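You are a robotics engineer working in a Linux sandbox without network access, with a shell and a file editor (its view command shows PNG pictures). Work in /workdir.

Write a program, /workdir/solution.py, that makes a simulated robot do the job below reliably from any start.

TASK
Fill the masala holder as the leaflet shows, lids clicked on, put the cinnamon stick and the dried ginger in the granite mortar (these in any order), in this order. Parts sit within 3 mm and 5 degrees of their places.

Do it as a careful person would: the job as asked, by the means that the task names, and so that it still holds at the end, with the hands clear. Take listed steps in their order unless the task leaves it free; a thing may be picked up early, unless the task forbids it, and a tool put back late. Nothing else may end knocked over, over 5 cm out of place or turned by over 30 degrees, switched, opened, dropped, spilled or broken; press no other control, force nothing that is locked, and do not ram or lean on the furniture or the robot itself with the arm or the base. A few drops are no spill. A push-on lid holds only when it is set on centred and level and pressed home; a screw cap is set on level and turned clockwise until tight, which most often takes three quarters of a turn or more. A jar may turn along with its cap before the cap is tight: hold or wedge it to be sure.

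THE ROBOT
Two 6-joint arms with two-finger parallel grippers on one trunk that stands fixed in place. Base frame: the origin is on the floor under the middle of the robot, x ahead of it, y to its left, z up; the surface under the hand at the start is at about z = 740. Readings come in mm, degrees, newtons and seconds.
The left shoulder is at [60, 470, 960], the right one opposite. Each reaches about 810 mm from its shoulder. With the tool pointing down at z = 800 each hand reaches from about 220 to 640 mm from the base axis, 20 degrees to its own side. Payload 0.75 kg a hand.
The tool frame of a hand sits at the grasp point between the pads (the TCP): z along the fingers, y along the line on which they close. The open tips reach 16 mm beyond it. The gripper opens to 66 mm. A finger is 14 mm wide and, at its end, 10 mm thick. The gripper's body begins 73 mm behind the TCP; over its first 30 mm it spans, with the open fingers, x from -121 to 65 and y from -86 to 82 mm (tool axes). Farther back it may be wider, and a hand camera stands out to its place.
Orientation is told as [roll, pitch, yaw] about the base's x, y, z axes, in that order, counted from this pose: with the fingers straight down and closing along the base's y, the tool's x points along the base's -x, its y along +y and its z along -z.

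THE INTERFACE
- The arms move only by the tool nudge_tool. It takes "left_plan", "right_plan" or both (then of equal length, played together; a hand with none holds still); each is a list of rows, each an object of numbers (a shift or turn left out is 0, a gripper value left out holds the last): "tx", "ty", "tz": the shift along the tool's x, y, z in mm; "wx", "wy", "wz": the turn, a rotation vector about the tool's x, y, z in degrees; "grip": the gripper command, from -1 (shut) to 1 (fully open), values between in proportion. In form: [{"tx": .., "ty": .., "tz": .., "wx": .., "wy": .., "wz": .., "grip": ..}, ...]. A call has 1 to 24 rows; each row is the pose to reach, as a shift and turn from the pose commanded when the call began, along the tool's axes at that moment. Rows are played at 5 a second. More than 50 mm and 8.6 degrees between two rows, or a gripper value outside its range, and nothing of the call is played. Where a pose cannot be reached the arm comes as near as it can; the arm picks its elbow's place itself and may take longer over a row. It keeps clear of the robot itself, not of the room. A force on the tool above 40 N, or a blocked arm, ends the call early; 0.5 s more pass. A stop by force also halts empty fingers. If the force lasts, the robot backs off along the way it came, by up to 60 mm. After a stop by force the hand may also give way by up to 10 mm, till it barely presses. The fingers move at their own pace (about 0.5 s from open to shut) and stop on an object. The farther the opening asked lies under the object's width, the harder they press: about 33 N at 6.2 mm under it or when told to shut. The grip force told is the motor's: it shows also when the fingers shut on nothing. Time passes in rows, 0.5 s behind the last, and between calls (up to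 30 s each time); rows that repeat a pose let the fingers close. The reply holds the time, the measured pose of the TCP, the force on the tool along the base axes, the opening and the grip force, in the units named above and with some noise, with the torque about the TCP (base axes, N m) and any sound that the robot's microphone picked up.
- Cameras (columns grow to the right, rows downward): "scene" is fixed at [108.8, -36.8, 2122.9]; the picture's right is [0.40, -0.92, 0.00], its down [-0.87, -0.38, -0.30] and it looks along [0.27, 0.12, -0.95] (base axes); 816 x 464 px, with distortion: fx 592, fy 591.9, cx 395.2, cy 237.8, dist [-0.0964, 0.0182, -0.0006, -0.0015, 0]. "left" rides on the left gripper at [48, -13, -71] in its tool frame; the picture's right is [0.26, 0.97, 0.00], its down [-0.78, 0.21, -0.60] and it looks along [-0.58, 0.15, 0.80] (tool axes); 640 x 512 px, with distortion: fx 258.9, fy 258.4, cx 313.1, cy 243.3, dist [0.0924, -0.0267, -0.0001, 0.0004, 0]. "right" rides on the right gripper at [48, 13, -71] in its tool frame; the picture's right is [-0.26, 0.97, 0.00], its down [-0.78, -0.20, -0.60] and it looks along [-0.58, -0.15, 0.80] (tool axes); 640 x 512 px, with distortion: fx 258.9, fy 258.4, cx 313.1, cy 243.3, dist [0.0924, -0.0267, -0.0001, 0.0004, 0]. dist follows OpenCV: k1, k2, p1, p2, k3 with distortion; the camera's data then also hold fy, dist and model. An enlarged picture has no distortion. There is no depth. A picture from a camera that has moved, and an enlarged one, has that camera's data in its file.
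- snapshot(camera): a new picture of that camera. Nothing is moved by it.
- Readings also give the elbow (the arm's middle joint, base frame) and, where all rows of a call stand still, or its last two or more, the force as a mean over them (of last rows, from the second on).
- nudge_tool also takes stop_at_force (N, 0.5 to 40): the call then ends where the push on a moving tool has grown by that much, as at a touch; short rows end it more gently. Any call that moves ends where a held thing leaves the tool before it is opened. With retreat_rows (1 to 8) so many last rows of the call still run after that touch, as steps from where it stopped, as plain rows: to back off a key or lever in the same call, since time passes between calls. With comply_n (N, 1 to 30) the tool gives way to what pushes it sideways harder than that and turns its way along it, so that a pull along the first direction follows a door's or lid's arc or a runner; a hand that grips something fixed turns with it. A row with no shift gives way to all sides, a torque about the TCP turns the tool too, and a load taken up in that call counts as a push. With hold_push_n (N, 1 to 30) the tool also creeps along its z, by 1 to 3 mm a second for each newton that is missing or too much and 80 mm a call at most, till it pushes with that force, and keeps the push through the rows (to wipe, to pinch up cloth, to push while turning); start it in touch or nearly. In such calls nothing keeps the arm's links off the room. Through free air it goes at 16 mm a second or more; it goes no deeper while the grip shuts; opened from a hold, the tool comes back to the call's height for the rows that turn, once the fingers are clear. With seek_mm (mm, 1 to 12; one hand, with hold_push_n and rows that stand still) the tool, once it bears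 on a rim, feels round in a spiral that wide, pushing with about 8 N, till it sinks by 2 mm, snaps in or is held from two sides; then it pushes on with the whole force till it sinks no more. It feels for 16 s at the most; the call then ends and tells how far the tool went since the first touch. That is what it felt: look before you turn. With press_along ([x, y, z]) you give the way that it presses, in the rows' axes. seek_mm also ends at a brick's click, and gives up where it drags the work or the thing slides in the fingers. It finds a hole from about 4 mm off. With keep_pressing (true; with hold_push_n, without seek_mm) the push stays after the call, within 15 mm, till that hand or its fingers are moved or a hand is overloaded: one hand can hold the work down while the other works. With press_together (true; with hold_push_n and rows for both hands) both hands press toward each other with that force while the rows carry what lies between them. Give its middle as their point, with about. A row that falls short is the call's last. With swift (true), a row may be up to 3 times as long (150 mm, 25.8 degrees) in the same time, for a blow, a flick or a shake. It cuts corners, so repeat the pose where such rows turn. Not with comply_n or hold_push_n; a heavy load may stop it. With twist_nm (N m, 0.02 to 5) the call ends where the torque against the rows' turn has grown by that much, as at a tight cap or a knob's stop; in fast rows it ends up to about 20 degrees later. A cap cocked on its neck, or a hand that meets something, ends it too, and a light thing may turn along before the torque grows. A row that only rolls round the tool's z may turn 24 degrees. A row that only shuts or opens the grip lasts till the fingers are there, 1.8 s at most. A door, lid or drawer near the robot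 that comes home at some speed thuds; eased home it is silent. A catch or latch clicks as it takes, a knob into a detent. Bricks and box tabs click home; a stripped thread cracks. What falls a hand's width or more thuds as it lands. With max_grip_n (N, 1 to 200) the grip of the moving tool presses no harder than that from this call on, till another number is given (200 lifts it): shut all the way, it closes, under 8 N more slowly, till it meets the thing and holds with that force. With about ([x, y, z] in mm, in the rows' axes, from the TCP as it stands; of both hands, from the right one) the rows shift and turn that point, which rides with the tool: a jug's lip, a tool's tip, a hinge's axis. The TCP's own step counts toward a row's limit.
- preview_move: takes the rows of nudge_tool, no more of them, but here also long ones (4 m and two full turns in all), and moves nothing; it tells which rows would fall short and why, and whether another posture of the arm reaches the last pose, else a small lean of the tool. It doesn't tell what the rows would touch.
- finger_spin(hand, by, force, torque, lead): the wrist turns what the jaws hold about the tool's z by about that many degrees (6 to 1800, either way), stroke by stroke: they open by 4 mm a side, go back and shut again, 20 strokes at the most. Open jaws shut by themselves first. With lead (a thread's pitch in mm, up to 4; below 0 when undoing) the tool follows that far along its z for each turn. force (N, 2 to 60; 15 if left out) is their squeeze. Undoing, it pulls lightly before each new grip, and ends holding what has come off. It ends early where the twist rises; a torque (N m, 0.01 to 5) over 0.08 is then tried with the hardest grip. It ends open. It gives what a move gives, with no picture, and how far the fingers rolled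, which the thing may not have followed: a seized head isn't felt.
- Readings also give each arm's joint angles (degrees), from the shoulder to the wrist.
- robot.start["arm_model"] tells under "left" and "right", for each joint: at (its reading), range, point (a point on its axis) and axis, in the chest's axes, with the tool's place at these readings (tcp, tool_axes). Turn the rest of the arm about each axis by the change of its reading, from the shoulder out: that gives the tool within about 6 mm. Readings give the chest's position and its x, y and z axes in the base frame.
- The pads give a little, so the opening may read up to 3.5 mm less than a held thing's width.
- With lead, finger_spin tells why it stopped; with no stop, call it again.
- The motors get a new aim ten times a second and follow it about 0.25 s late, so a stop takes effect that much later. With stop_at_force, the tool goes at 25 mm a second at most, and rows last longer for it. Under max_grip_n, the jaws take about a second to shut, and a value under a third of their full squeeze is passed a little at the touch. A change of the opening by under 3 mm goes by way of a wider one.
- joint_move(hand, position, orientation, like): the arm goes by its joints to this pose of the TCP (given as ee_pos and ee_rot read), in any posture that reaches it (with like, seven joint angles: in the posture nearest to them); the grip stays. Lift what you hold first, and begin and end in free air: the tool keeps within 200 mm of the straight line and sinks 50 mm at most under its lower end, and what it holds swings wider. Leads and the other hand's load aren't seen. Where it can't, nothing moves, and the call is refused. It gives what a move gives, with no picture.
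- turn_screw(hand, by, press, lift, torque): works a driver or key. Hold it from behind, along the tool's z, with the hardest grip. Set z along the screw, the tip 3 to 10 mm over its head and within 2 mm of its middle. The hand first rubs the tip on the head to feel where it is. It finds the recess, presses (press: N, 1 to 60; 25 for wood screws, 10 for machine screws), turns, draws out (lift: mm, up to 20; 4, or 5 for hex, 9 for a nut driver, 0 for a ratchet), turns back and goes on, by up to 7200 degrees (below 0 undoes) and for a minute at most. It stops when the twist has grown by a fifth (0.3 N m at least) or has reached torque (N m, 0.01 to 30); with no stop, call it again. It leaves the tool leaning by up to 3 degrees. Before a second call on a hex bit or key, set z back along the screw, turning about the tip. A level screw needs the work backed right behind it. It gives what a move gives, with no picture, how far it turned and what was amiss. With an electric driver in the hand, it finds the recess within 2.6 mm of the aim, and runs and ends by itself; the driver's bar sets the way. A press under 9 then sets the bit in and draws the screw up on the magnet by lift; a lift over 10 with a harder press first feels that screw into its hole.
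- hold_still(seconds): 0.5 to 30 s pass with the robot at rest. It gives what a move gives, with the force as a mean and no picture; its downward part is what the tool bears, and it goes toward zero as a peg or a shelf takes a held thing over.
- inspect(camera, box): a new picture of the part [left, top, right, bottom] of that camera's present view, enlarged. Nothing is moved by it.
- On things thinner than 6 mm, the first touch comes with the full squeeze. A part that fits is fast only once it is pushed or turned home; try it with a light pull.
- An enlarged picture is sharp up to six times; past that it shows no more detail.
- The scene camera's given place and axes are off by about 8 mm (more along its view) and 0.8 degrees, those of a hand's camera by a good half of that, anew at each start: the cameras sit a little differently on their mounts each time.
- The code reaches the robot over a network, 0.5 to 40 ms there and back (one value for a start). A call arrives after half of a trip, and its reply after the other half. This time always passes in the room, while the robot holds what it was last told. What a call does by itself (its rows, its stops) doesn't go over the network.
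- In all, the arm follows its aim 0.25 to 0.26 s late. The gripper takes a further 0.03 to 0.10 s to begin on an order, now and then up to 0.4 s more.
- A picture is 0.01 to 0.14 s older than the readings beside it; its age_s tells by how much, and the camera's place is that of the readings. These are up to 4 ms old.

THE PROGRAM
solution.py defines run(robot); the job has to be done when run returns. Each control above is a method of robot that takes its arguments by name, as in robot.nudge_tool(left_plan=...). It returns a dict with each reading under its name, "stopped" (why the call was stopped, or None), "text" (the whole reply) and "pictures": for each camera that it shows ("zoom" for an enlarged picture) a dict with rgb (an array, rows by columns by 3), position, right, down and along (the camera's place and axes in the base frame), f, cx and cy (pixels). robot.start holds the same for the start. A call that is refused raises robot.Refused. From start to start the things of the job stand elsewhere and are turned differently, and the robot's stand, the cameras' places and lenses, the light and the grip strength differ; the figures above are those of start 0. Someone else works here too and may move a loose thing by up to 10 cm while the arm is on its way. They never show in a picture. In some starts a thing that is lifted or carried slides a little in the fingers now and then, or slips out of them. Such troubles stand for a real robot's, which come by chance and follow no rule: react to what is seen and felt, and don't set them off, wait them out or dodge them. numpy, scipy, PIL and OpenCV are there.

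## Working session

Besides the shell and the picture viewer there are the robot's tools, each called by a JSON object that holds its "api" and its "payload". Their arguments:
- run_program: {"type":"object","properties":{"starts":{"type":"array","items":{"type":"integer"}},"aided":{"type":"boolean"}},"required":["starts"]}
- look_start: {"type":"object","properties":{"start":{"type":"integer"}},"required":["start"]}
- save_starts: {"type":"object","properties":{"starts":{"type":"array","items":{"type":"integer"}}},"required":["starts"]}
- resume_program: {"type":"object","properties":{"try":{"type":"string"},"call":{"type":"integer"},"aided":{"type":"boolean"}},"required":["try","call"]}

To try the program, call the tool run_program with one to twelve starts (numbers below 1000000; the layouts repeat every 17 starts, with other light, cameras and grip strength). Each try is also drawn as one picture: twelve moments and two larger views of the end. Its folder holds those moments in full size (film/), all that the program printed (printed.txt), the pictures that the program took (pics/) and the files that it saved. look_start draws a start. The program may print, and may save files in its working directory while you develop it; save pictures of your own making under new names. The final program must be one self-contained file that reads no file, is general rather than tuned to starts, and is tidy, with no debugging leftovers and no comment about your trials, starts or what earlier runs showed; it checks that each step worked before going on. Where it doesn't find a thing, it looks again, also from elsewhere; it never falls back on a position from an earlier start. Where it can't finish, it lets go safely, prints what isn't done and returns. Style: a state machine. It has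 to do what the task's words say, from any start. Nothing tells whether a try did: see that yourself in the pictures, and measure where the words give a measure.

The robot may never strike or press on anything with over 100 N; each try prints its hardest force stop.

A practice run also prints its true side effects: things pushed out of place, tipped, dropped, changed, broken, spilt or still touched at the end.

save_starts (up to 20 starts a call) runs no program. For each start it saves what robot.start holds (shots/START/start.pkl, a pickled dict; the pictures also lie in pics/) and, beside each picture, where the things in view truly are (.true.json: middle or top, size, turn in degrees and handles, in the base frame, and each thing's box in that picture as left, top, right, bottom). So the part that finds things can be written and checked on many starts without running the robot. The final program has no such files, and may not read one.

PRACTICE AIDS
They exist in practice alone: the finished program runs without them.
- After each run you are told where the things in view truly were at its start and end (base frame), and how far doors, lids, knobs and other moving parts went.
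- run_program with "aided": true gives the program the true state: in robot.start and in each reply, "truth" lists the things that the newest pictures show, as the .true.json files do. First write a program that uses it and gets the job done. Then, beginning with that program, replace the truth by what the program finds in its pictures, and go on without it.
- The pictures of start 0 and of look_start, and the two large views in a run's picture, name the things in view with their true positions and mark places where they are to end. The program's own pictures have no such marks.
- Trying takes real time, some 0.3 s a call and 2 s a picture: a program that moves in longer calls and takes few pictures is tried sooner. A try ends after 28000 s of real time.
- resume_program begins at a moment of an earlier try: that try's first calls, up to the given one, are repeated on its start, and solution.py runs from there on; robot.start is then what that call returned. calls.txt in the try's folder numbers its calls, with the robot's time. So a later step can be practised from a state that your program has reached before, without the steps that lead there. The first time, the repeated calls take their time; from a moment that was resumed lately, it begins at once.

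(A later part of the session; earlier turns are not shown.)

```bash
cd /workdir && pkill -f t_moved; python dev/build.py dev; cat dev/build.py; cat src/00_geometry.py src/10_picture.py
```

```text
2395 lines
"""build.py [extra.py] -> dev/sol.py (with dev lines); with an argument also writes solution.py; 'final' strips the dev lines"""
import glob,sys,os
src=''.join(open(f).read() for f in sorted(glob.glob('/workdir/src/*.py')))
dev=open('/workdir/dev/devtools.py').read()
tmp='/workdir/dev/sol.%d'%os.getpid()
with open(tmp,'w') as f: f.write(src+dev)
os.replace(tmp,'/workdir/dev/sol.py')
if __name__=='__main__':
    if sys.argv[1]=='final':
        out=''.join(l for l in src.splitlines(True) if not l.rstrip().endswith('#DEV'))
    elif sys.argv[1]=='dev': out=src+dev
    else: out=src+dev+open(sys.argv[1]).read()
    compile(out,'solution.py','exec'); open('/workdir/solution.py','w').write(out); print(len(out.splitlines()),'lines')
"""Fill the masala holder as its leaflet shows, then put the cinnamon and the ginger in the mortar.

Lengths are in mm, angles in radians unless a name says otherwise, and poses are 4x4 matrices.
The scene camera finds the things, the hand cameras guide each grasp and each setting down, and
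a state machine (class Job) takes the next step from what it sees.
"""
import collections
import contextlib
import copy
import functools
import itertools
import re
from dataclasses import dataclass, replace

import cv2
import numpy as np
from scipy import ndimage
from scipy.spatial.transform import Rotation

cv2.setNumThreads(1)

# ---------------------------------------------------------------- geometry

DEG = np.pi / 180
UP = np.array([0.0, 0.0, 1.0])


def pose(position=(0, 0, 0), rotation=None):
    matrix = np.eye(4)
    matrix[:3, 3] = position
    if rotation is not None:
        matrix[:3, :3] = rotation
    return matrix


def turn(vector):
    return cv2.Rodrigues(np.asarray(vector, float))[0]


def rot_z(angle):
    c, s = np.cos(angle), np.sin(angle)
    return np.array([[c, -s, 0], [s, c, 0], [0, 0, 1]])


def rot_y(angle):
    c, s = np.cos(angle), np.sin(angle)
    return np.array([[c, 0, s], [0, 1, 0], [-s, 0, c]])


def flat(x, y, z, yaw=0.0):
    return pose((x, y, z), rot_z(yaw))


def inverse(matrix):
    back = matrix[:3, :3].T
    return pose(-back @ matrix[:3, 3], back)


def apply(matrix, points):
    return np.asarray(points, float) @ matrix[:3, :3].T + matrix[:3, 3]


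def shifted(matrix, shift):
    moved = np.array(matrix, float)
    moved[..., :3, 3] += shift
    return moved


def step(six):
    """The pose made of a shift and a rotation vector."""
    return pose(six[:3], turn(six[3:]))


def as_step(matrix):
    return np.r_[matrix[:3, 3], Rotation.from_matrix(matrix[:3, :3]).as_rotvec()]


def between(first, second, part):
    swing = as_step(inverse(first) @ second)[3:]
    return pose(first[:3, 3] + part * (second[:3, 3] - first[:3, 3]), first[:3, :3] @ turn(part * swing))


def unit(vector):
    return vector / np.sqrt((vector * vector).sum(-1, keepdims=True) + 1e-24)


def wrap(angle):
    return (angle + np.pi) % (2 * np.pi) - np.pi


def yaw_of(matrix):
    return np.arctan2(matrix[1, 0], matrix[0, 0])


def lean_of(matrix):
    return np.arccos(np.clip(matrix[2, 2], -1, 1))


def apart(first, second):
    """The level distance between two poses."""
    return float(np.linalg.norm(first[:2, 3] - second[:2, 3]))


def spread(shift, tilt_deg):
    """Six standard deviations from those of a shift and of a turn."""
    return np.r_[np.broadcast_to(shift, 3), np.broadcast_to(tilt_deg, 3) * DEG]


# ---------------------------------------------------------------- pictures and outline fitting

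BINS = 12
ANY_WEIGHTS = np.array([0.35, 1, 1], np.float32)


class Picture:
    """A picture with its lens, its camera's pose and maps of its edges."""

    def __init__(self, rgb, focal, centre, camera, distortion=None):
        self.rgb, self.camera = rgb, camera
        self.focal, self.centre = np.asarray(focal, float), np.asarray(centre, float)
        self.distortion = np.zeros(5) if distortion is None else np.asarray(distortion, float)
        self.maps = {}

    @classmethod
    def of(cls, data):
        left, _, right = np.linalg.svd(np.stack([data["right"], data["down"], data["along"]], 1))
        return cls(data["rgb"], (data["f"], data.get("fy") or data["f"]), (data["cx"], data["cy"]),
                   pose(data["position"], left @ right), data.get("dist"))

    def smooth(self):
        return cv2.GaussianBlur(self.rgb.astype(np.float32), (0, 0), 0.7)

    def halved(self):
        rgb = cv2.resize(self.rgb, None, fx=0.5, fy=0.5, interpolation=cv2.INTER_AREA)
        return Picture(rgb, self.focal / 2, self.centre / 2 - 0.25, self.camera, self.distortion)

    def pixels(self, points):
        """Project points that are given in the camera's frame."""
        depth = np.maximum(points[..., 2], 1e-3)
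        x, y = points[..., 0] / depth, points[..., 1] / depth
        k1, k2, p1, p2, _ = self.distortion
        r2 = np.minimum(x * x + y * y, 2.8)
        gain = 1 + k1 * r2 + k2 * r2 * r2
        bent = [x * gain + 2 * p1 * x * y + p2 * (r2 + 2 * x * x), y * gain + p1 * (r2 + 2 * y * y) + 2 * p2 * x * y]
        return np.stack(bent, -1) * self.focal + self.centre

    def project(self, points):
        return self.pixels(apply(inverse(self.camera), points))

    def ground(self, pixel, height):
        """The point at this height that an undistorted pixel shows."""
        ray = self.camera[:3, :3] @ np.r_[(np.asarray(pixel) - self.centre) / self.focal, 1]
        return self.camera[:3, 3] + ray * (height - self.camera[2, 3]) / ray[2]

    def from_plane(self, height):
        """The homography from places on a level plane to undistorted pixels."""
        lens = np.array([[self.focal[0], 0, self.centre[0]], [0, self.focal[1], self.centre[1]], [0, 0, 1]])
        return lens @ (inverse(self.camera) @ flat(0, 0, height))[:3, [0, 1, 3]]

    def inside(self, pixels, margin=4):
        return ((pixels > margin) & (pixels < np.array(self.rgb.shape[1::-1]) - 1 - margin)).all(-1)

    def sample(self, pixels):
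        table = np.atleast_2d(pixels.reshape(-1, pixels.shape[-2], 2)).astype(np.float32)
        found = cv2.remap(self.smooth, table, None, cv2.INTER_LINEAR, borderMode=cv2.BORDER_REPLICATE)
        return found.reshape(*pixels.shape[:-1], 3)

    def edge_maps(self, shrink):
        """For each direction, how clearly an edge of that direction runs through each cell (0..255)."""
        if shrink not in self.maps:
            rows, columns = self.rgb.shape[0] // shrink, self.rgb.shape[1] // shrink
            small = cv2.resize(self.smooth[:rows * shrink, :columns * shrink], (columns, rows), interpolation=cv2.INTER_AREA)
            tones = tone(small) * ANY_WEIGHTS
            dx, dy = (cv2.Sobel(tones, cv2.CV_32F, *order, scale=0.25) for order in ((1, 0), (0, 1)))
            xx, yy, xy = (cv2.transform(a * b, np.ones((1, 3))) for a, b in ((dx, dx), (dy, dy), (dx, dy)))
            total = xx + yy + 1e-9
            strength = total / (total + 0.09 ** 2)
            maps = []
            for angle in np.arange(BINS) * 2 * np.pi / BINS:
                match = ((xx - yy) * np.float32(np.cos(angle)) + xy * np.float32(2 * np.sin(angle))) / total
                maps.append((255 * strength * np.clip(3 * match - 1.8, 0, 1)).astype(np.uint8))
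            self.maps[shrink] = np.stack(maps)
        return self.maps[shrink]


def tone(rgb):
    """Log brightness and two log colour ratios: a change of light moves only the first."""
    red, green, blue = np.moveaxis(np.log(np.asarray(rgb, np.float32) + 12), -1, 0)
    return np.stack([(red + green + blue) / 3, 2 * (red - green), 2 * (green - blue)], -1)


@dataclass
class Outline:
    """Points on a thing's edges, the direction across each edge, and the change of tone along that."""
    points: np.ndarray
    along: np.ndarray
    across: np.ndarray
    change: np.ndarray

    def __add__(self, other):
        return joined([self, other])

    def __getitem__(self, chosen):
        return Outline(*(part[chosen] for part in vars(self).values()))

    def moved(self, matrix):
        back = matrix[:3, :3].T
        return Outline(apply(matrix, self.points), self.along @ back, self.across @ back, self.change)


def joined(outlines):
    return Outline(*(np.concatenate(parts) for parts in zip(*(vars(outline).values() for outline in outlines))))


ANY_CHANGE, DARKER, GREYER = (0, 0, 0), (-1, 0, 0), (0, -0.45, -0.9)


def make_outline(points, along, across, change):
    return Outline(points, *(unit(np.asarray(part, float)) + 0 * points for part in (along, across, change)))


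def circle(centre, radius, change=ANY_CHANGE, spacing=3.0):
    angles = np.linspace(0, 2 * np.pi, int(2 * np.pi * radius / spacing), endpoint=False)
    out = np.stack([np.cos(angles), np.sin(angles), 0 * angles], 1)
    return make_outline(np.asarray(centre) + radius * out, np.cross(UP, out), -out, change)


def line(first, last, across, change=ANY_CHANGE, spacing=3.0):
    first, last = np.asarray(first, float), np.asarray(last, float)
    count = max(1, round(np.linalg.norm(last - first) / spacing))
    parts = (np.arange(count)[:, None] + 0.5) / count
    return make_outline(first + parts * (last - first), last - first, across, change)


def rectangle(centre, length, width, change=ANY_CHANGE, spacing=3.0, corner=1.0):
    sides = []
    for out, half, half_side in (((1, 0, 0), length / 2, width / 2), ((0, 1, 0), width / 2, length / 2)):
        for sign in (1, -1):
            middle, side = centre + sign * half * np.array(out), np.cross(UP, out) * (half_side - corner)
            sides.append(line(middle - side, middle + side, -sign * np.array(out), change, spacing))
    return joined(sides)


def draw(picture, outline):
    """Pixels and pixel normals of an outline that is given in the camera's frame."""
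    pixels = picture.pixels(outline.points)
    tangent = picture.pixels(outline.points + 0.2 * outline.along) - pixels
    normals = unit(tangent[:, ::-1] * [-1, 1])
    inward = picture.pixels(outline.points + 0.2 * outline.across) - pixels
    return pixels, normals * np.where((normals * inward).sum(1) < 0, -1, 1)[:, None]


def direction_bins(normals):
    return np.round(np.arctan2(normals[:, 1], normals[:, 0]) / np.pi * BINS).astype(int) % BINS


def edge_scores(picture, outline, shifts, shrink):
    """How well an outline (camera frame) lies on edges after each of these shifts (0..1)."""
    maps = picture.edge_maps(shrink)
    bins = direction_bins(draw(picture, outline)[1])
    cells = np.floor((picture.pixels(outline.points + shifts[:, None]) + 0.5) / shrink).astype(int)
    cells = np.clip(cells, 0, np.array(maps.shape[:0:-1]) - 1)
    return maps[bins, cells[..., 1], cells[..., 0]].mean(1) / 255


def nearest_edges(picture, pixels, normals, change, reach):
    """The offset along each normal to the best edge within reach, and whether there is one."""
    offsets = np.arange(-reach - 2, reach + 3.0)
    path = pixels[:, None] + offsets[None, :, None] * normals[:, None]
    aside = 1.4 * normals[:, None, ::-1] * [-1, 1]
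    profile = picture.sample(np.stack([path - aside, path, path + aside])).mean(0)
    tones, brightness = tone(profile), profile.mean(-1) + 12
    tones[..., 0] = brightness / brightness.mean(1, keepdims=True)
    slope = tones[:, 2:] - tones[:, :-2]
    height = np.where(change.any(1)[:, None], (slope * change[:, None]).sum(-1), np.linalg.norm(slope * ANY_WEIGHTS, axis=-1))
    middle = height[:, 1:-1]
    contrast = np.maximum(middle, 0) * (middle >= height[:, 2:]) * (middle > height[:, :-2])
    contrast *= np.minimum(1, brightness[:, 2:-2] / 110)
    best = (contrast / (contrast + 0.15) * np.exp(-0.5 * (offsets[2:-2] / reach) ** 2)).argmax(1)
    rows = np.arange(len(best))
    before, top, after = (height[rows, best + k] for k in range(3))
    fine = np.clip(0.5 * (before - after) / (before - 2 * top + after - 1e-9), -0.5, 0.5)
    return best - reach + fine, contrast[rows, best]


@dataclass
class Fit:
    """Of an outline's visible points, count lie on an edge; support is their share, strength weighs it by contrast.

    weakest is the share among the edges of the direction that fits worst: a straight edge alone gives none.
    """
    pose: np.ndarray
    visible: int = 0
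    count: int = 0
    support: float = 0.0
    strength: float = 0.0
    weakest: float = 0.0


def fit_outline(picture, outline_at, guess, frame, sigma, start=None, reaches=(6, 4, 3, 2, 2)):
    """Lay a thing's outline on the picture's edges.

    outline_at(pose) gives the visible outline in the world. The thing moves from the guess by a
    step along and about the frame's axes, which is expected to be as large as sigma.
    """
    to_camera = inverse(picture.camera) @ frame
    from_frame = inverse(frame) @ guess
    six = np.zeros(6) if start is None else np.array(start, float)
    prior = np.diag(1 / np.asarray(sigma) ** 2)
    for index, reach in enumerate(reaches):
        if index % 3 == 0:
            local = outline_at(frame @ step(six) @ from_frame).moved(inverse(frame @ step(six)))
        seen = local.moved(to_camera @ step(six))
        visible = picture.inside(picture.pixels(seen.points)) & (seen.points[:, 2] > 15)
        if visible.sum() < 8:
            return Fit(guess)
        seen, drawn_at = seen[visible], six
        pixels, normals = draw(picture, seen)
        offsets, contrast = nearest_edges(picture, pixels, normals, seen.change, reach)
        clear = np.clip(contrast / 0.04 - 0.5, 0, 1)
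        nudged = picture.pixels(seen.points + 0.01 * to_camera[:3, :3].T[:, None])
        by_shift = ((nudged - pixels) * normals).sum(-1).T / 0.01
        slopes = np.c_[by_shift, np.cross(local.points[visible] @ turn(six[3:]).T, by_shift)]
        for _ in range(4):
            miss = offsets - slopes @ (six - drawn_at)
            weights = clear / (1 + (miss / (0.4 * reach)) ** 2) ** 2
            information = slopes.T @ (slopes * weights[:, None])
            six = six + np.linalg.solve(information + prior, slopes.T @ (weights * miss) - prior @ six)
    on_edge = clear * (np.abs(miss) < 1.2)
    shares = np.linalg.solve(normals.T @ normals + 1e-6 * np.eye(2), normals.T @ (normals * on_edge[:, None]))
    return Fit(frame @ step(six) @ from_frame, len(on_edge), int(on_edge.sum()), on_edge.mean(),
               (on_edge * contrast / (contrast + 0.15)).mean(), np.linalg.eigvals(shares).real.min())


def search_outline(picture, outline_at, guess, frame, sigma, ranges, shrink=2, tries=3):
    """Try a grid of steps (one range for each of the six), then fit from the best few of them."""
    shifts = np.array(list(itertools.product(*ranges[:3])), float)
    to_camera = inverse(picture.camera)
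    from_frame = inverse(frame) @ guess
    steps, scores = [], []
    for swing in itertools.product(*ranges[3:]):
        outline = outline_at(frame @ pose(rotation=turn(swing)) @ from_frame).moved(to_camera)
        outline = outline[picture.inside(picture.pixels(outline.points))]
        if len(outline.points) >= 8:
            outline = outline[::1 + len(outline.points) // 110]
            scores.append(edge_scores(picture, outline, shifts @ (to_camera @ frame)[:3, :3].T, shrink))
            steps.append(np.c_[shifts, np.tile(swing, (len(shifts), 1))])
    best = Fit(guess)
    if steps:
        steps = np.vstack(steps)
        scores = np.concatenate(scores) - 0.004 * ((steps / sigma) ** 2).sum(1)
        for _ in range(tries):
            start = steps[scores.argmax()]
            fit = fit_outline(picture, outline_at, guess, frame, sigma, start, (2 * shrink, shrink + 1, 3, 2, 2))
            best = max(best, fit, key=lambda each: each.strength)
            scores[np.linalg.norm((steps - start) / spread(3.5, 7), axis=1) < 1] = -1
    return best
```

```bash
cd /workdir && cat src/20_things.py
```

```text
# ---------------------------------------------------------------- the things

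TABLE_TOP, BOARD_TOP, HOLDER_TOP = 740.0, 746.0, 766.0
BOARD_SIZE, HOLDER_SIZE = (840.0, 370.0), (340.0, 210.0)

# The holder's frame lies in the middle of its top: x runs from the cloves to the tea, y to the wells.
SPICES = ("clove", "cardamom", "pepper", "tea")
WELLS = dict(zip(SPICES, ((-120, 66), (-40, 66), (40, 66), (120, 66))))
RING_COLOURS = dict(zip(SPICES, ((178, 76, 72), (95, 148, 88), (82, 106, 168), (232, 190, 75))))
TEAK = (165, 115, 80)
MORTAR_RECESS, PESTLE_SLOT, SCOOP_SLOT = (-85, -46), (75, -22), (75, -74)
HOLLOW_DEPTH = 12.0


def in_hollow(points):
    """Whether these points, in the holder's frame, lie over a well, the recess or a slot."""
    hollows = [(centre, 23.5) for centre in WELLS.values()] + [(MORTAR_RECESS, 35.5)]
    slots = [(PESTLE_SLOT, (50.5, 16.2)), (SCOOP_SLOT, (47.5, 14.5))]
    return np.any([np.linalg.norm(points[..., :2] - centre, axis=-1) < radius for centre, radius in hollows]
                  + [(np.abs(points[..., :2] - centre) < half).all(-1) for centre, half in slots], 0)


def holder_outline():
    outline = (circle((*MORTAR_RECESS, 0), 35.5, DARKER, 4) + rectangle((*PESTLE_SLOT, 0), 101, 32.5, DARKER, 4)
               + rectangle((*SCOOP_SLOT, 0), 95, 29, DARKER, 4))
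    for spice, (x, y) in WELLS.items():
        outline += circle((x, y, 0), 28.6, tone(RING_COLOURS[spice]) - tone(TEAK), 4)
        outline += rectangle((x, y - 40, 0), 62, 14, (1, -0.5, -0.4), 4)
    return outline


HOLDER_OUTLINE = holder_outline()
HOLDER_EDGE = rectangle(np.zeros(3), *HOLDER_SIZE, (-0.5, 1, 0.2), 6, 4)
LYING = pose(rotation=rot_y(np.pi / 2))


class Lathed:
    """A shape that is round about an axis, given by (height, radius) corners from end to end.

    Marks are the corners that show as an edge even away from the silhouette, with their change of colour.
    """

    def __init__(self, corners, marks=None, edge=ANY_CHANGE, axis=np.eye(4), spacing=2.5):
        self.heights, self.radii = np.array(corners, float).T
        self.marks, self.edge, self.axis, self.spacing = marks or {}, edge, axis, spacing
        self.facing = unit(np.stack([np.diff(self.heights), -np.diff(self.radii)], 1))
        self.to_axis = inverse(axis)
        self.rings = {index: circle((0, 0, corners[index][0]), corners[index][1], self.marks.get(index, edge), spacing)
                      for index in range(1, len(corners) - 1)}

    def contains(self, points):
        local = apply(self.to_axis, points)
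        return np.hypot(local[..., 0], local[..., 1]) < np.interp(local[..., 2], self.heights, self.radii) - 0.3

    def outline(self, eye):
        eye = apply(self.to_axis, eye)
        parts = []
        for index, ring in self.rings.items():
            sight = np.c_[-ring.across @ eye - self.radii[index], np.full(len(ring.points), eye[2] - self.heights[index])]
            below, above = (sight @ self.facing[index - 1:index + 1].T > 0).T
            inward = unit(self.facing[index - 1:index + 1].sum(0))
            rim = Outline(ring.points, ring.along, ring.across * inward[0] - UP * inward[1], ring.change)
            parts.append(ring[below | above] if index in self.marks else rim[below != above])
        for index, (outward, upward) in enumerate(self.facing):
            reach = outward * np.hypot(eye[0], eye[1])
            offset = outward * self.radii[index] - upward * (eye[2] - self.heights[index])
            if abs(offset) < reach:
                for side in (1, -1):
                    out = rot_z(np.arctan2(eye[1], eye[0]) + side * np.arccos(offset / reach))[:, 0]
                    first, last = (out * self.radii[k] + UP * self.heights[k] for k in (index, index + 1))
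                    parts.append(line(first, last, -out * outward - UP * upward, self.edge, self.spacing))
        return joined(parts).moved(self.axis)


def rounded_rectangle(centre, length, width, radius, change=ANY_CHANGE):
    outline = rectangle(centre, length, width, change, 2.5, radius)
    bend = circle(centre, radius, change, 2.5)
    bend.points = bend.points - np.sign(bend.across) * [length / 2 - radius, width / 2 - radius, 0]
    return outline + bend[np.abs(bend.across[:, :2]).min(1) > 0.05]


class Scoop:
    """The scoop stands on z = 0 with its bowl toward -x."""

    handle = Lathed([(-5, 0), (-5, 7.8), (42.3, 7.8), (44.5, 5), (44.5, 0)], axis=shifted(LYING, (0, 0, 10.7)))
    hollow = rounded_rectangle(np.array([-25, 0, 18]), 34.7, 20.5, 8, DARKER)
    rim = rounded_rectangle(np.array([-25, 0, 17]), 40, 26, 9)
    foot = rounded_rectangle(np.array([-25, 0, 4.5]), 39.5, 25.5, 9)

    def contains(self, points):
        bowl = (np.abs(points - [-25, 0, 8.5]) < [17.5, 11, 8]).all(-1)
        return bowl | self.handle.contains(points)

    def outline(self, eye):
        far = self.rim[((eye - self.rim.points) * self.rim.across).sum(1) > 0]
        near = self.foot[((eye - self.foot.points) * self.foot.across).sum(1) < 0]
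        handle = self.handle.outline(eye)
        return self.hollow + far + near + handle[handle.points[:, 0] > -3]


class Topped:
    """A shape whose sides take on the colour of what is around it, so that only its top is used."""

    def __init__(self, top, corners):
        self.top, self.contains = top, Lathed(corners).contains

    def outline(self, eye):
        return self.top


def patch(centre, length, width):
    return np.stack(np.meshgrid(np.arange(-length / 2, length / 2 + 0.1), np.arange(-width / 2, width / 2 + 0.1), 0),
                    -1).reshape(-1, 3) + centre


@dataclass
class Kind:
    """What all things of one kind share. Their frame lies in the middle of the underside."""
    shape: object
    size: tuple
    pivot: float
    face: np.ndarray
    least_support: float
    mass: float = 0.03
    close_up: object = None
    undercut: float = 0.0

    @property
    def near(self):
        """The shape as a hand's camera sees it."""
        return self.close_up or self.shape

    @property
    def round(self):
        return self.size[0] == self.size[1]

    def footprint(self, inset=0.0):
        length, width = self.size[0] - 2 * inset, self.size[1] - 2 * inset
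        if self.round:
            return circle((0, 0, 0), length / 2).points
        return np.array([(-1, -1, 0), (1, -1, 0), (1, 1, 0), (-1, 1, 0)]) * (length / 2, width / 2, 0)

    def corners(self):
        return np.vstack([self.footprint(), self.footprint() + UP * self.size[2]])


def lying(corners, radius, edge=ANY_CHANGE, marks=None):
    return Lathed(corners, marks, edge, shifted(LYING, UP * radius), 2)


# A tin that lies on its side is a kind of its own, with its mouth toward +x.
RIGHTED = pose(26 * UP) @ inverse(shifted(LYING, 22 * UP))
KINDS = {
    "tin": Kind(Lathed([(1, 0), (1, 22), (38.5, 22), (52, 22), (52, 20.8), (52, 0)], {2: ANY_CHANGE, 4: DARKER}),
                (44, 44, 52), 52, patch((0, 0, 48), 22, 22), 0.4, 0.06),
    "fallen": Kind(lying([(-25, 0), (-25, 22), (12.5, 22), (26, 22), (26, 0)], 22, marks={2: ANY_CHANGE}),
                   (52, 44, 44), 22, patch((-7, 0, 42), 26, 16), 0.5, 0.06),
    "lid": Kind(Topped(circle((0, 0, 14.7), 25.1, np.add(GREYER, (0.12, 0, 0)), 2), [(0, 0), (0, 26), (13, 26), (14.5, 0)]),
                (52, 52, 15), 14.7, patch((0, 0, 15), 26, 26), 0.6),
    "mortar": Kind(Topped(circle((0, 0, 54), 44.3, GREYER) + circle((0, 0, 54), 35, DARKER),
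                          [(0, 0), (0, 34), (14, 34), (25, 42), (33, 45.5), (52, 44), (53, 0)]),
                   (91, 91, 54), 54, circle((0, 0, 54), 40).points, 0.33, 0.5,
                   Lathed([(0, 0), (0.5, 34.4), (17.2, 34.4), (17.5, 37.1), (21, 42.2), (34.4, 45.5), (52.9, 45.4),
                           (53.9, 44.4), (53.901, 34.9), (53.902, 0)], {8: DARKER}), 11),
    "pestle": Kind(lying([(-48, 0), (-47, 8), (-44, 14.5), (-15, 14.5), (32, 12), (39, 14.3), (45, 14.3), (47.3, 7),
                          (48, 0)], 14.5, GREYER), (96, 29, 29), 14.5, patch((0, 0, 27), 80, 14), 0.35, 0.15),
    "scoop": Kind(Scoop(), (90, 26, 18), 14, patch((20, 0, 17), 40, 8), 0.5),
    "cinnamon": Kind(lying([(-21, 0), (-21, 7.3), (21, 7.3), (21, 0)], 7.4), (42, 15, 15), 7.4, patch((0, 0, 14), 28, 8), 0.5),
    "ginger": Kind(lying([(-21.5, 0), (-17, 5), (-10, 8), (9, 8.7), (15, 6.5), (20, 2.5), (20.5, 0)], 8.5),
                   (44, 18, 17), 8.5, patch((0, 0, 15), 26, 8), 0.45),
}

# Each thing's face: its three tones less those of the teak and its unevenness, with how much they vary.
LOOKS = {
    "clove": ((-0.46, -0.03, -0.40, 0.22), (0.15, 0.08, 0.10, 0.06)),
    "cardamom": ((-0.09, -0.56, 0.22, 0.24), (0.15, 0.08, 0.10, 0.06)),
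    "pepper": ((-1.00, -0.39, -0.51, 0.16), (0.15, 0.08, 0.10, 0.06)),
    "tea": ((-0.69, -0.19, -0.33, 0.05), (0.15, 0.08, 0.10, 0.06)),
    "fallen clove": ((-0.3, 1.15, -0.1, 0.2), (0.3, 0.2, 0.2, 0.2)),
    "fallen cardamom": ((-0.25, -1.15, 0.7, 0.2), (0.3, 0.2, 0.2, 0.2)),
    "fallen pepper": ((-0.2, -1.15, -1.35, 0.2), (0.3, 0.2, 0.2, 0.2)),
    "fallen tea": ((0.2, -0.05, 1.6, 0.2), (0.3, 0.2, 0.25, 0.2)),
    "lid": ((0.31, -0.55, -0.50, 0.01), (0.25, 0.12, 0.12, 0.03)),
    "mortar": ((0.36, -0.58, -0.52, 0.10), (0.15, 0.08, 0.08, 0.04)),
    "pestle": ((0.15, -0.57, -0.50, 0.20), (0.15, 0.08, 0.08, 0.04)),
    "scoop": ((0.36, -0.25, 0.01, 0.06), (0.15, 0.20, 0.13, 0.05)),
    "cinnamon": ((-0.10, 0.17, 0.05, 0.05), (0.15, 0.07, 0.10, 0.04)),
    "ginger": ((0.36, -0.36, 0.04, 0.05), (0.15, 0.15, 0.11, 0.04)),
}


def look_of(kind_name, name):
    return np.array(LOOKS["fallen " * (kind_name == "fallen") + name])


@dataclass(eq=False)
class Thing:
    name: str
    pose: np.ndarray
    fallen: bool = False
    seen_by_hand: bool = False
    measured: bool = False

    @property
    def kind_name(self):
        return "fallen" if self.fallen else "tin" if self.name in SPICES else self.name

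    @property
    def title(self):
        return self.name + " tin" * (self.name in SPICES)

    @property
    def kind(self):
        return KINDS[self.kind_name]

    def pivot(self):
        return self.pose @ pose(UP * self.kind.pivot)


SIGHT_STEPS = np.array([1.5, 3, 5, 8, 12, 16, 21, 26, 32, 38, 45, 52, 60, 70, 80, 90, 102, 115, 130])


def unhidden(outline, eye, solids):
    """The part of an outline that none of the solids, each a (shape, pose), hides from the eye."""
    way = eye - outline.points
    distance = np.linalg.norm(way, axis=1)[:, None]
    lengths = np.hstack([np.minimum(SIGHT_STEPS, distance), np.maximum(distance - np.arange(30, 110, 7), 1.5)])
    rays = outline.points[:, None] + lengths[..., None] * unit(way)[:, None]
    free = np.ones(len(way), bool)
    for shape, where in solids:
        free &= ~shape.contains(apply(inverse(where), rays)).any(1)
    return outline[free]


def outliner(shape, picture, solids=()):
    """A function that gives what this picture would show of the shape's outline at any pose."""
    eye = picture.camera[:3, 3]

    def outline_at(where):
        outline = shape.outline(apply(inverse(where), eye)).moved(where)
        return unhidden(outline, eye, [(shape, where), *solids])

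    return outline_at


FINGERTIPS = np.array([0.0, 0.0, 16.0])


class Fingers:
    """The two wedge-shaped fingers in the tool's frame: their dark silhouette, and their bulk a little enlarged."""

    def __init__(self, opening):
        self.half = opening / 2

    def outline(self):
        edges = []
        for side in (1, -1):
            near, far = np.array([(8.4, (self.half + 0.2) * side, 16.2), (-1.9, self.half * side, 16.2)])
            edges += [line(near, far, (0, side, -1), DARKER, 1),
                      line(far, far + (-17, 4.5 * side, -50), (1, side, 0), DARKER, 2),
                      line(near, near + (8, 18 * side, -40), (-1, 0, -1), DARKER, 2)]
        return joined(edges)

    def contains(self, points):
        back = 17 - points[..., 2]
        out = np.abs(points[..., 1]) - self.half
        return (back > 0) & (np.abs(points[..., 0]) < 6 + 0.33 * back) & (out > 0.3) & (out < 2 + 0.45 * back)
```

```bash
cd /workdir && cat src/30_survey.py
```

```text
# ---------------------------------------------------------------- the survey from above

AREA = ((205.0, 835.0), (-595.0, 665.0))
GRAIN = 0.7
LOOKING_DOWN = np.array([[0, -1, 0], [-1, 0, 0], [0, 0, -1]])


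def zoom_boxes(scene):
    """Boxes of the scene picture whose enlargements cover the work area."""
    (x0, x1), (y0, y1) = AREA
    grid = np.stack(np.meshgrid(np.arange(x0, x1 + 1, 10), np.arange(y0, y1 + 1, 10), BOARD_TOP), -1)
    pixels = scene.project(grid.reshape(-1, 3))
    pixels = pixels[scene.inside(pixels, 0)]
    width = 16 * round(scene.focal[0] * 0.42 / 16)
    size = np.array([width, width * 9 // 16])
    limit = np.array(scene.rgb.shape[1::-1]) - size

    def corners(values, length):
        count = int(np.ceil(np.ptp(values) / (length - 8)))
        return np.linspace(values.min(), values.max() - length, count)

    boxes = []
    for top in corners(pixels[:, 1], size[1]):
        band = pixels[(pixels[:, 1] >= top) & (pixels[:, 1] <= top + size[1])]
        for left in corners(band[:, 0], size[0]):
            corner = np.clip([left, top], 0, limit).astype(int)
            boxes.append([int(value) for value in (*corner, *(corner + size))])
    return boxes


def stitch(tiles):
    """Join enlargements that were taken from about one point into a picture that looks straight down from there."""
    (x0, x1), (y0, y1) = AREA
    size = (round((y1 - y0) / GRAIN), round((x1 - x0) / GRAIN))
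    eye = np.mean([tile.camera[:3, 3] for tile in tiles], 0)
    focal, centre = (eye[2] - BOARD_TOP) / GRAIN, ((y1 - eye[1]) / GRAIN, (x1 - eye[0]) / GRAIN)
    top = Picture(np.zeros((*size[::-1], 3), np.uint8), (focal, focal), centre, pose(eye, LOOKING_DOWN))
    for tile in tiles:
        warp = top.from_plane(BOARD_TOP) @ np.linalg.inv(tile.from_plane(BOARD_TOP))
        cv2.warpPerspective(tile.rgb, warp, size, top.rgb, cv2.INTER_LINEAR, cv2.BORDER_TRANSPARENT)
    return top


def scan(top, outline, height, yaws, shrink):
    """Slide a level outline over the top view; gives the best score and its yaw at each cell."""
    maps = top.edge_maps(shrink)
    origin = top.ground(np.array(top.rgb.shape[1::-1]) / 2, height)
    scale = top.focal[0] / (top.camera[2, 3] - height) / shrink
    pad = int(np.linalg.norm(outline.points, axis=1).max() * 1.15 * scale) + 2
    padded = np.pad(maps, ((0, 0), (pad, pad), (pad, pad))).astype(np.uint16)
    rows, columns = maps.shape[1:]
    best, best_yaw = np.zeros((rows, columns), np.uint16), np.zeros((rows, columns), np.float32)
    for yaw in yaws:
        pixels, normals = draw(top, outline.moved(inverse(top.camera) @ flat(*origin, yaw)))
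        cells = np.clip(np.round((pixels - top.project(origin)) / shrink), -pad, pad).astype(int) + pad
        total = np.zeros_like(best)
        for (column, row), index in zip(cells, direction_bins(normals)):
            total += padded[index, row:row + rows, column:column + columns]
        best_yaw[total > best] = yaw
        np.maximum(best, total, out=best)
    return best / np.float32(255 * len(outline.points)), best_yaw


def likely_poses(top, outline, height, yaws, shrink, count, gap, weights=1):
    """The poses at which a level outline scores best, at least gap apart."""
    scores, best_yaw = scan(top, outline, height, yaws, shrink)
    scores *= weights
    for _ in range(count):
        row, column = np.unravel_index(scores.argmax(), scores.shape)
        pixel = (np.array([column, row]) + 0.5) * shrink - 0.5
        yield flat(*top.ground(pixel, height), best_yaw[row, column])
        cv2.circle(scores, (int(column), int(row)), int(gap / GRAIN / shrink), 0, -1)


BOARD_OUTLINE = rectangle(np.zeros(3), *BOARD_SIZE, (0.4, -0.9, -0.2), 12)
NAMES = {"mortar": ["mortar"], "tin": SPICES, "fallen": SPICES, "lid": ["lid"] * 4, "pestle": ["pestle"],
         "scoop": ["scoop"], "cinnamon": ["cinnamon"], "ginger": ["ginger"]}
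CELL = 2.0
GRID = np.stack(np.broadcast_arrays(np.arange(*AREA[0], CELL)[:, None], np.arange(*AREA[1], CELL), TABLE_TOP), -1)


def cells_of(points):
    cells = np.round((points[..., :2] - GRID[0, 0, :2]) / CELL).astype(int)
    return tuple(np.clip(cells, 0, np.array(GRID.shape[:2]) - 1).T)


def levelled(where, height):
    return flat(where[0, 3], where[1, 3], height, yaw_of(where))


def within(where, size, points, inset=0.0):
    return (np.abs(apply(inverse(where), points)[..., :2]) < np.array(size) / 2 - inset).all(-1)


def teak_tone(picture, holder, by_hand):
    """The colour of the holder's bare wood, which a hand's camera shows richer; other colours are judged against it."""
    pixels = picture.project(apply(holder, patch((0, 12, 0), 320, 4)))
    return np.median(tone(picture.sample(pixels[picture.inside(pixels)])), 0) - by_hand * np.array([0, 0.1, 0.14])


def unlikeness(look, kind_name, name):
    usual, vary = look_of(kind_name, name)
    return np.linalg.norm((look - usual) / vary, axis=-1)


class World:
    """What the surveys have shown: the board, the holder, the loose things and what else is in the way.

    The scene camera's pose is corrected by its first sight of the holder; a calibrated hand's camera needs no such thing.
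    """

    def __init__(self, by_hand=False, holder=None):
        self.by_hand, self.correction, self.holder = by_hand, np.eye(4) if by_hand else None, holder
        self.first_holder = self.board = self.top = self.teak = self.posts = None
        self.clutter = self.deep_in_clutter = self.room_in_view = np.zeros(GRID.shape[:2])
        self.things, self.placed, self.not_there = [], [], []
        self.slack = 0

    def named(self, name):
        return [thing for thing in self.things if thing.name == name]

    def take_in(self, top):
        """Take in a new top view; tells whether the holder is in it."""
        self.top = top
        if self.correction is not None:
            top.camera = self.correction @ top.camera
        if not self.find_holder():
            return False
        self.teak = teak_tone(top, self.holder, self.by_hand)
        if self.board is None:
            self.first_holder = self.holder
            self.find_board()
        return True

    def update(self, done, checked):
        """Find the loose things, and give those of the seats that are indeed filled.

        A seat that has been checked before counts as filled unless its thing is clearly seen elsewhere.
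        """
        lidded = [seat.pose[0, 3] for seat in done if seat.name == "lid"]
        shown = [seat for seat in done if seat.kind_name == "tin" and seat.pose[0, 3] in lidded or self.shows(seat)]
        filled = [seat for seat in done if seat in shown or seat in checked]
        note('    not shown', [(seat.title, seat in checked) for seat in done if seat not in shown]) if len(shown) < len(done) else 0  #DEV
        self.placed = [seat.thing(self.holder) for seat in filled]
        former, self.things = self.things, []
        for kind_name in NAMES:
            self.find_things(kind_name, filled, former)
        for seat in [seat for seat in filled if seat not in shown]:
            others = [other for other in filled if other is not seat]
            if any(self.find_things(kind_name, others, [], 0.6) for kind_name in NAMES if seat.name in NAMES[kind_name]):
                filled = others
        self.find_clutter()
        self.room_in_view = ndimage.distance_transform_edt(self.top.sample(self.top.project(GRID)).any(-1)) * CELL
        if self.posts is None:
            self.posts = [pestle.pose @ flat(x, y, 0) for pestle in self.named("pestle") for x in (-25, 25) for y in (-19, 19)]
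        return filled

    def add_from(self, top, done):
        """Look for the missing things in a top view of a hand's camera."""
        self.top, self.teak = top, teak_tone(top, self.holder, True)
        for kind_name in NAMES:
            for thing in self.find_things(kind_name, done, [], 0.4):
                thing.seen_by_hand = True

    def shows(self, seat):
        """Whether a seat's thing is seen in it; a spice in the mortar is told by its colour."""
        where = self.holder @ seat.pose
        if seat.depth:
            thing, sure = self.examine(seat.kind_name, where, seated=True)
            note('      shows', seat.title, thing.name, '%.2f' % sure, (inverse(where) @ thing.pose)[:2, 3]) if sure < 0.3 or apart(thing.pose, where) > 3 else 0  #DEV
            return sure > 0 and thing.name == seat.name and apart(thing.pose, where) < 7
        inside = patch((0, 0, 0), 64, 64)
        colours = self.tones(apply(where, inside[np.linalg.norm(inside, axis=1) < 32])) - self.teak
        look, vary = look_of(seat.name, seat.name)[:, 1:3]
        note('      shows', seat.title, (np.abs(colours[:, 1:] - look) < 0.1 + vary).all(1).sum())  #DEV
        return (np.abs(colours[:, 1:] - look) < 0.1 + vary).all(1).sum() > 130

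    def tones(self, points):
        return tone(self.top.sample(self.top.project(points)))

    def find_holder(self):
        top, first = self.top, self.correction is None
        sigma = spread((10, 10, 25), (0.8, 0.8, 3)) if first else spread((10, 10, 0.01), (0.001, 0.001, 3))
        for swing in (180,) if first else (10, 180):
            yaws = np.arange(-swing, swing + 1, 2) * DEG + (0 if first else yaw_of(self.holder))
            guesses = [self.holder] * (not first) + list(likely_poses(top, HOLDER_OUTLINE[::4], HOLDER_TOP, yaws, 4, 3, 6))
            fit = max((fit_outline(top, HOLDER_OUTLINE.moved, guess, guess, sigma, reaches=(8, 6, 4, 3, 2, 2))
                       for guess in guesses), key=lambda each: each.strength)
            if fit.support > 0.45:
                break
        else:
            return False
        if first:
            eye, normal = top.camera[:3, 3], fit.pose[:3, 2]
            upright = pose(eye) @ pose(rotation=turn(np.cross(normal, UP))) @ pose(-eye)
            self.correction = shifted(upright, UP * (HOLDER_TOP - (upright @ fit.pose)[2, 3]))
            top.camera, fit.pose = self.correction @ top.camera, self.correction @ fit.pose
        self.holder = levelled(fit.pose, HOLDER_TOP)
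        return True

    def find_board(self):
        guesses = likely_poses(self.top, BOARD_OUTLINE, BOARD_TOP, np.arange(-115, -65, 0.6) * DEG, 4, 6, 5)
        fits = [fit_outline(self.top, BOARD_OUTLINE.moved, guess, guess, spread((10, 10, 0.01), (0.001, 0.001, 1)),
                            reaches=(14, 8, 4, 3)) for guess in guesses]
        self.board = max(fits, key=lambda fit: fit.strength).pose

    def surface(self, points):
        """The height of what lies under these points: table, board or holder."""
        heights = np.where(within(self.board, BOARD_SIZE, points), BOARD_TOP, TABLE_TOP)
        return np.where(within(self.holder, HOLDER_SIZE, points), HOLDER_TOP, heights)

    def floor(self, points):
        """The same, but with the holder's hollows."""
        return self.surface(points) - HOLLOW_DEPTH * in_hollow(apply(inverse(self.holder), points))

    def rest(self, kind, where):
        """Move a thing along the camera's line of sight until it rests on what is under it."""
        sight = self.top.camera[:3, 3] - where[:3, 3]
        on_tin = shifted(where, sight * (HOLDER_TOP + 34 - where[2, 3]) / sight[2])
        if kind is KINDS["lid"] and any(thing.kind_name == "tin" and apart(thing.pose, on_tin) < 18 for thing in self.placed):
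            return on_tin
        for _ in range(2):
            underside = apply(where, kind.footprint(kind.undercut + (5 if lean_of(where) < 4 * DEG else 2)))
            rise = (self.floor(underside) - underside[:, 2]).max()
            where = shifted(where, sight * rise / sight[2])
        return where

    def leanings(self, where):
        """The ways in which a round thing may lean where it stands, as turns about the world's axes."""
        local = apply(inverse(self.board), where[:3, 3])
        turns = [np.zeros(3)]
        if within(self.holder, HOLDER_SIZE, where[:3, 3], -30):
            turns += [rot_z(index * np.pi / 6)[:, 0] * (13 + 12 * (index % 2)) * DEG for index in range(12)]
        for axis in (0, 1):
            if -8 < abs(local[axis]) - BOARD_SIZE[axis] / 2 < 38:
                turns.append(np.cross(UP, self.board[:3, axis]) * np.sign(local[axis]) * 11 * DEG)
        return turns

    def examine(self, kind_name, guess, seated=False):
        """Fit a thing of this kind near the guess; gives it with how sure that is (0..1, less 1 if it is not plausible)."""
        kind = KINDS[kind_name]
        guess = guess if seated else self.rest(kind, guess)
        askew = not seated and len(self.leanings(guess)) > 3
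        outline_at = outliner(kind.near if askew else kind.shape, self.top)
        frame = pose(apply(guess, UP * kind.pivot))
        if kind.round:
            turns = [np.zeros(3)] if seated else self.leanings(guess)
            sigma = spread((3, 3, 0.01), (5, 5, 0.001) if len(turns) > 1 else 0.001)
        else:
            turns, sigma = [np.zeros(3), np.pi * UP], spread((3, 3, 0.01), (*[8 if askew else 0.001] * 2, 6))
        fit = max((fit_outline(self.top, outline_at, frame @ pose(rotation=turn(swing)) @ inverse(frame) @ guess, frame,
                               sigma, reaches=(5, 3, 2, 2)) for swing in turns), key=lambda each: each.strength)
        where = fit.pose if seated else self.rest(kind, fit.pose)
        face = self.tones(apply(where, kind.face))
        look = np.r_[np.median(face, 0) - self.teak, face[:, 0].std()]
        unlike, name = min((unlikeness(look, kind_name, name), name) for name in NAMES[kind_name])
        if kind_name == "fallen":
            where = self.mouth_ahead(name, where)
        plausible = fit.support > min(kind.least_support * (0.7 if seated else 1), 0.47) and unlike < 4.3
        sure = (fit.support + fit.weakest) / 2 / (1 + (unlike / 4) ** 2)
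        keep(what='examine', name=name, kind=kind_name, seated=seated, support=fit.support, weakest=fit.weakest, unlike=unlike, look=look, pose=where) if seated or SPY else 0  #DEV
        sure *= 0.6 ** sum(thing.name == name and apart(thing.pose, where) < 8 for thing in self.not_there if not seated)
        return Thing(name, where, kind_name == "fallen"), sure - (not plausible)

    def mouth_ahead(self, name, where):
        """The pose of a fallen tin, turned if need be so that its bare steel end lies toward +x."""
        ends = [np.median(self.tones(apply(where, patch((x, 0, 43), 6, 14))), 0) - self.teak for x in (-19, 19)]
        behind, ahead = (np.linalg.norm(end[1:] - look_of("fallen", name)[0, 1:3]) for end in ends)
        return where @ flat(0, 0, 0, np.pi * (ahead < behind))

    def taken(self, thing, others):
        """Whether a thing's middle lies, in the picture, on a well's or on another thing; a lid may lie on a tin."""
        pixel = self.top.project(thing.pivot()[:3, 3])
        on_holder = apply(inverse(self.holder), self.top.ground(pixel, HOLDER_TOP))[:2]
        if thing.kind.round and np.linalg.norm(on_holder - list(WELLS.values()), axis=1).min() < 4:
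            return True
        for other in others:
            if thing.name == "lid" and other.kind_name == "tin" and other in self.placed:
                continue
            local = apply(inverse(other.pose), self.top.ground(pixel, other.pivot()[2, 3]))[:2] / other.kind.size[:2]
            if (np.hypot(*local) if other.kind.round else np.abs(local).max()) < 0.5:
                return True
        return False

    def likeness(self, kind_name, names):
        """For each cell of half the top view's size, how much it looks like the face of one of these (0..1)."""
        tones = tone(self.top.smooth)
        mean = cv2.blur(tones, (11, 11))
        uneven = np.sqrt(np.maximum(cv2.blur(tones[..., 0] ** 2, (11, 11)) - mean[..., 0] ** 2, 0))
        look = np.dstack([mean - self.teak, uneven])[1::2, 1::2]
        return 1 / (1 + np.min([unlikeness(look, kind_name, name) for name in names], 0) ** 2 / 40)

    def find_things(self, kind_name, done, former, least=0.22):
        """Add and give the missing things of a kind; they are first looked for where they were before."""
        kind = KINDS[kind_name]
        wanted = collections.Counter(NAMES[kind_name]) - collections.Counter(each.name for each in done + self.things)
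        former = [thing for thing in former if thing.kind_name == kind_name and thing.name in wanted]

        def choose(sightings):
            chosen = []
            for thing, sure in sorted(sightings, key=lambda each: -each[1]):
                if (sure >= least and sum(other.name == thing.name for other in chosen) < wanted[thing.name]
                        and not self.taken(thing, self.things + chosen + self.placed)
                        and not self.deep_in_clutter[cells_of(thing.pose[:3, 3])]):
                    chosen.append(thing)
            return chosen

        def again(thing, shift=0):
            level = pose(thing.pivot()[:3, 3] - UP * kind.pivot) if kind.round else levelled(thing.pose, thing.pose[2, 3])
            return self.examine(kind_name, shifted(level, shift))

        sightings = [again(thing) for thing in former]
        if len(choose([each for each in sightings if each[1] > kind.least_support])) < sum(wanted.values()):
            template = kind.shape.outline(UP * 1e5).moved(pose(-UP * kind.pivot))
            template = template[::1 + len(template.points) // 60]
            yaws = [0] if kind.round else np.arange(0, 360, 7.5) * DEG
            weights = 1 if kind.round else self.likeness(kind_name, wanted)
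            guesses = likely_poses(self.top, template, BOARD_TOP + kind.pivot, yaws, 2, 18, 14, weights)
            sightings += [self.examine(kind_name, shifted(guess, -UP * kind.pivot)) for guess in guesses]
        if len(clear := choose(sightings)) < sum(wanted.values()):
            doubtful = [thing for thing, sure in sorted(sightings, key=lambda each: -(each[1] % 1))
                        if thing.name in wanted and not self.taken(thing, self.things + clear + self.placed)]
            sightings += [again(thing, shift) for thing in doubtful[:2] for shift in circle((0, 0, 0), 7, spacing=7).points]
        found = choose(sightings + [(thing, 0.55) for thing in former if thing.seen_by_hand])
        self.things += found
        return found

    def silhouettes(self):
        """The cells of the table that the loose things cover in the top view."""
        eye, covered = self.top.camera[:3, 3], np.zeros(GRID.shape[:2], np.uint8)
        for thing in self.things:
            rays = apply(thing.pose, thing.kind.corners()) - eye
            rows, columns = cells_of(eye + rays * (TABLE_TOP - eye[2]) / rays[:, 2:])
            cv2.fillConvexPoly(covered, cv2.convexHull(np.c_[columns, rows].astype(np.int32)), 1)
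        return ndimage.distance_transform_edt(covered == 0) * CELL < 9

    def find_clutter(self):
        """Whatever stands behind the board, such as the leaflet, is taken to rise steeply from its foot."""
        tones, covered = self.tones(GRID) - self.teak, self.silhouettes()
        behind = apply(inverse(self.board), GRID)[..., 1] > BOARD_SIZE[1] / 2 + 20
        odd = (tones[..., 1] < -0.35) | (np.abs(tones[..., 2]) > 0.45)
        odd &= behind & ~within(self.holder, HOLDER_SIZE, GRID, -12) & ~covered
        odd = ndimage.binary_opening(np.pad(odd, 20, "edge"), iterations=2)
        odd = ndimage.binary_closing(np.maximum.accumulate(odd), np.ones((1, 21)))
        depth = ndimage.distance_transform_edt(odd[20:-20, 20:-20]) * CELL
        self.deep_in_clutter = depth > 30
        self.clutter = np.where((depth > 0) & ~covered | self.deep_in_clutter, TABLE_TOP + np.minimum(15 + 3 * depth, 270), 0)
```

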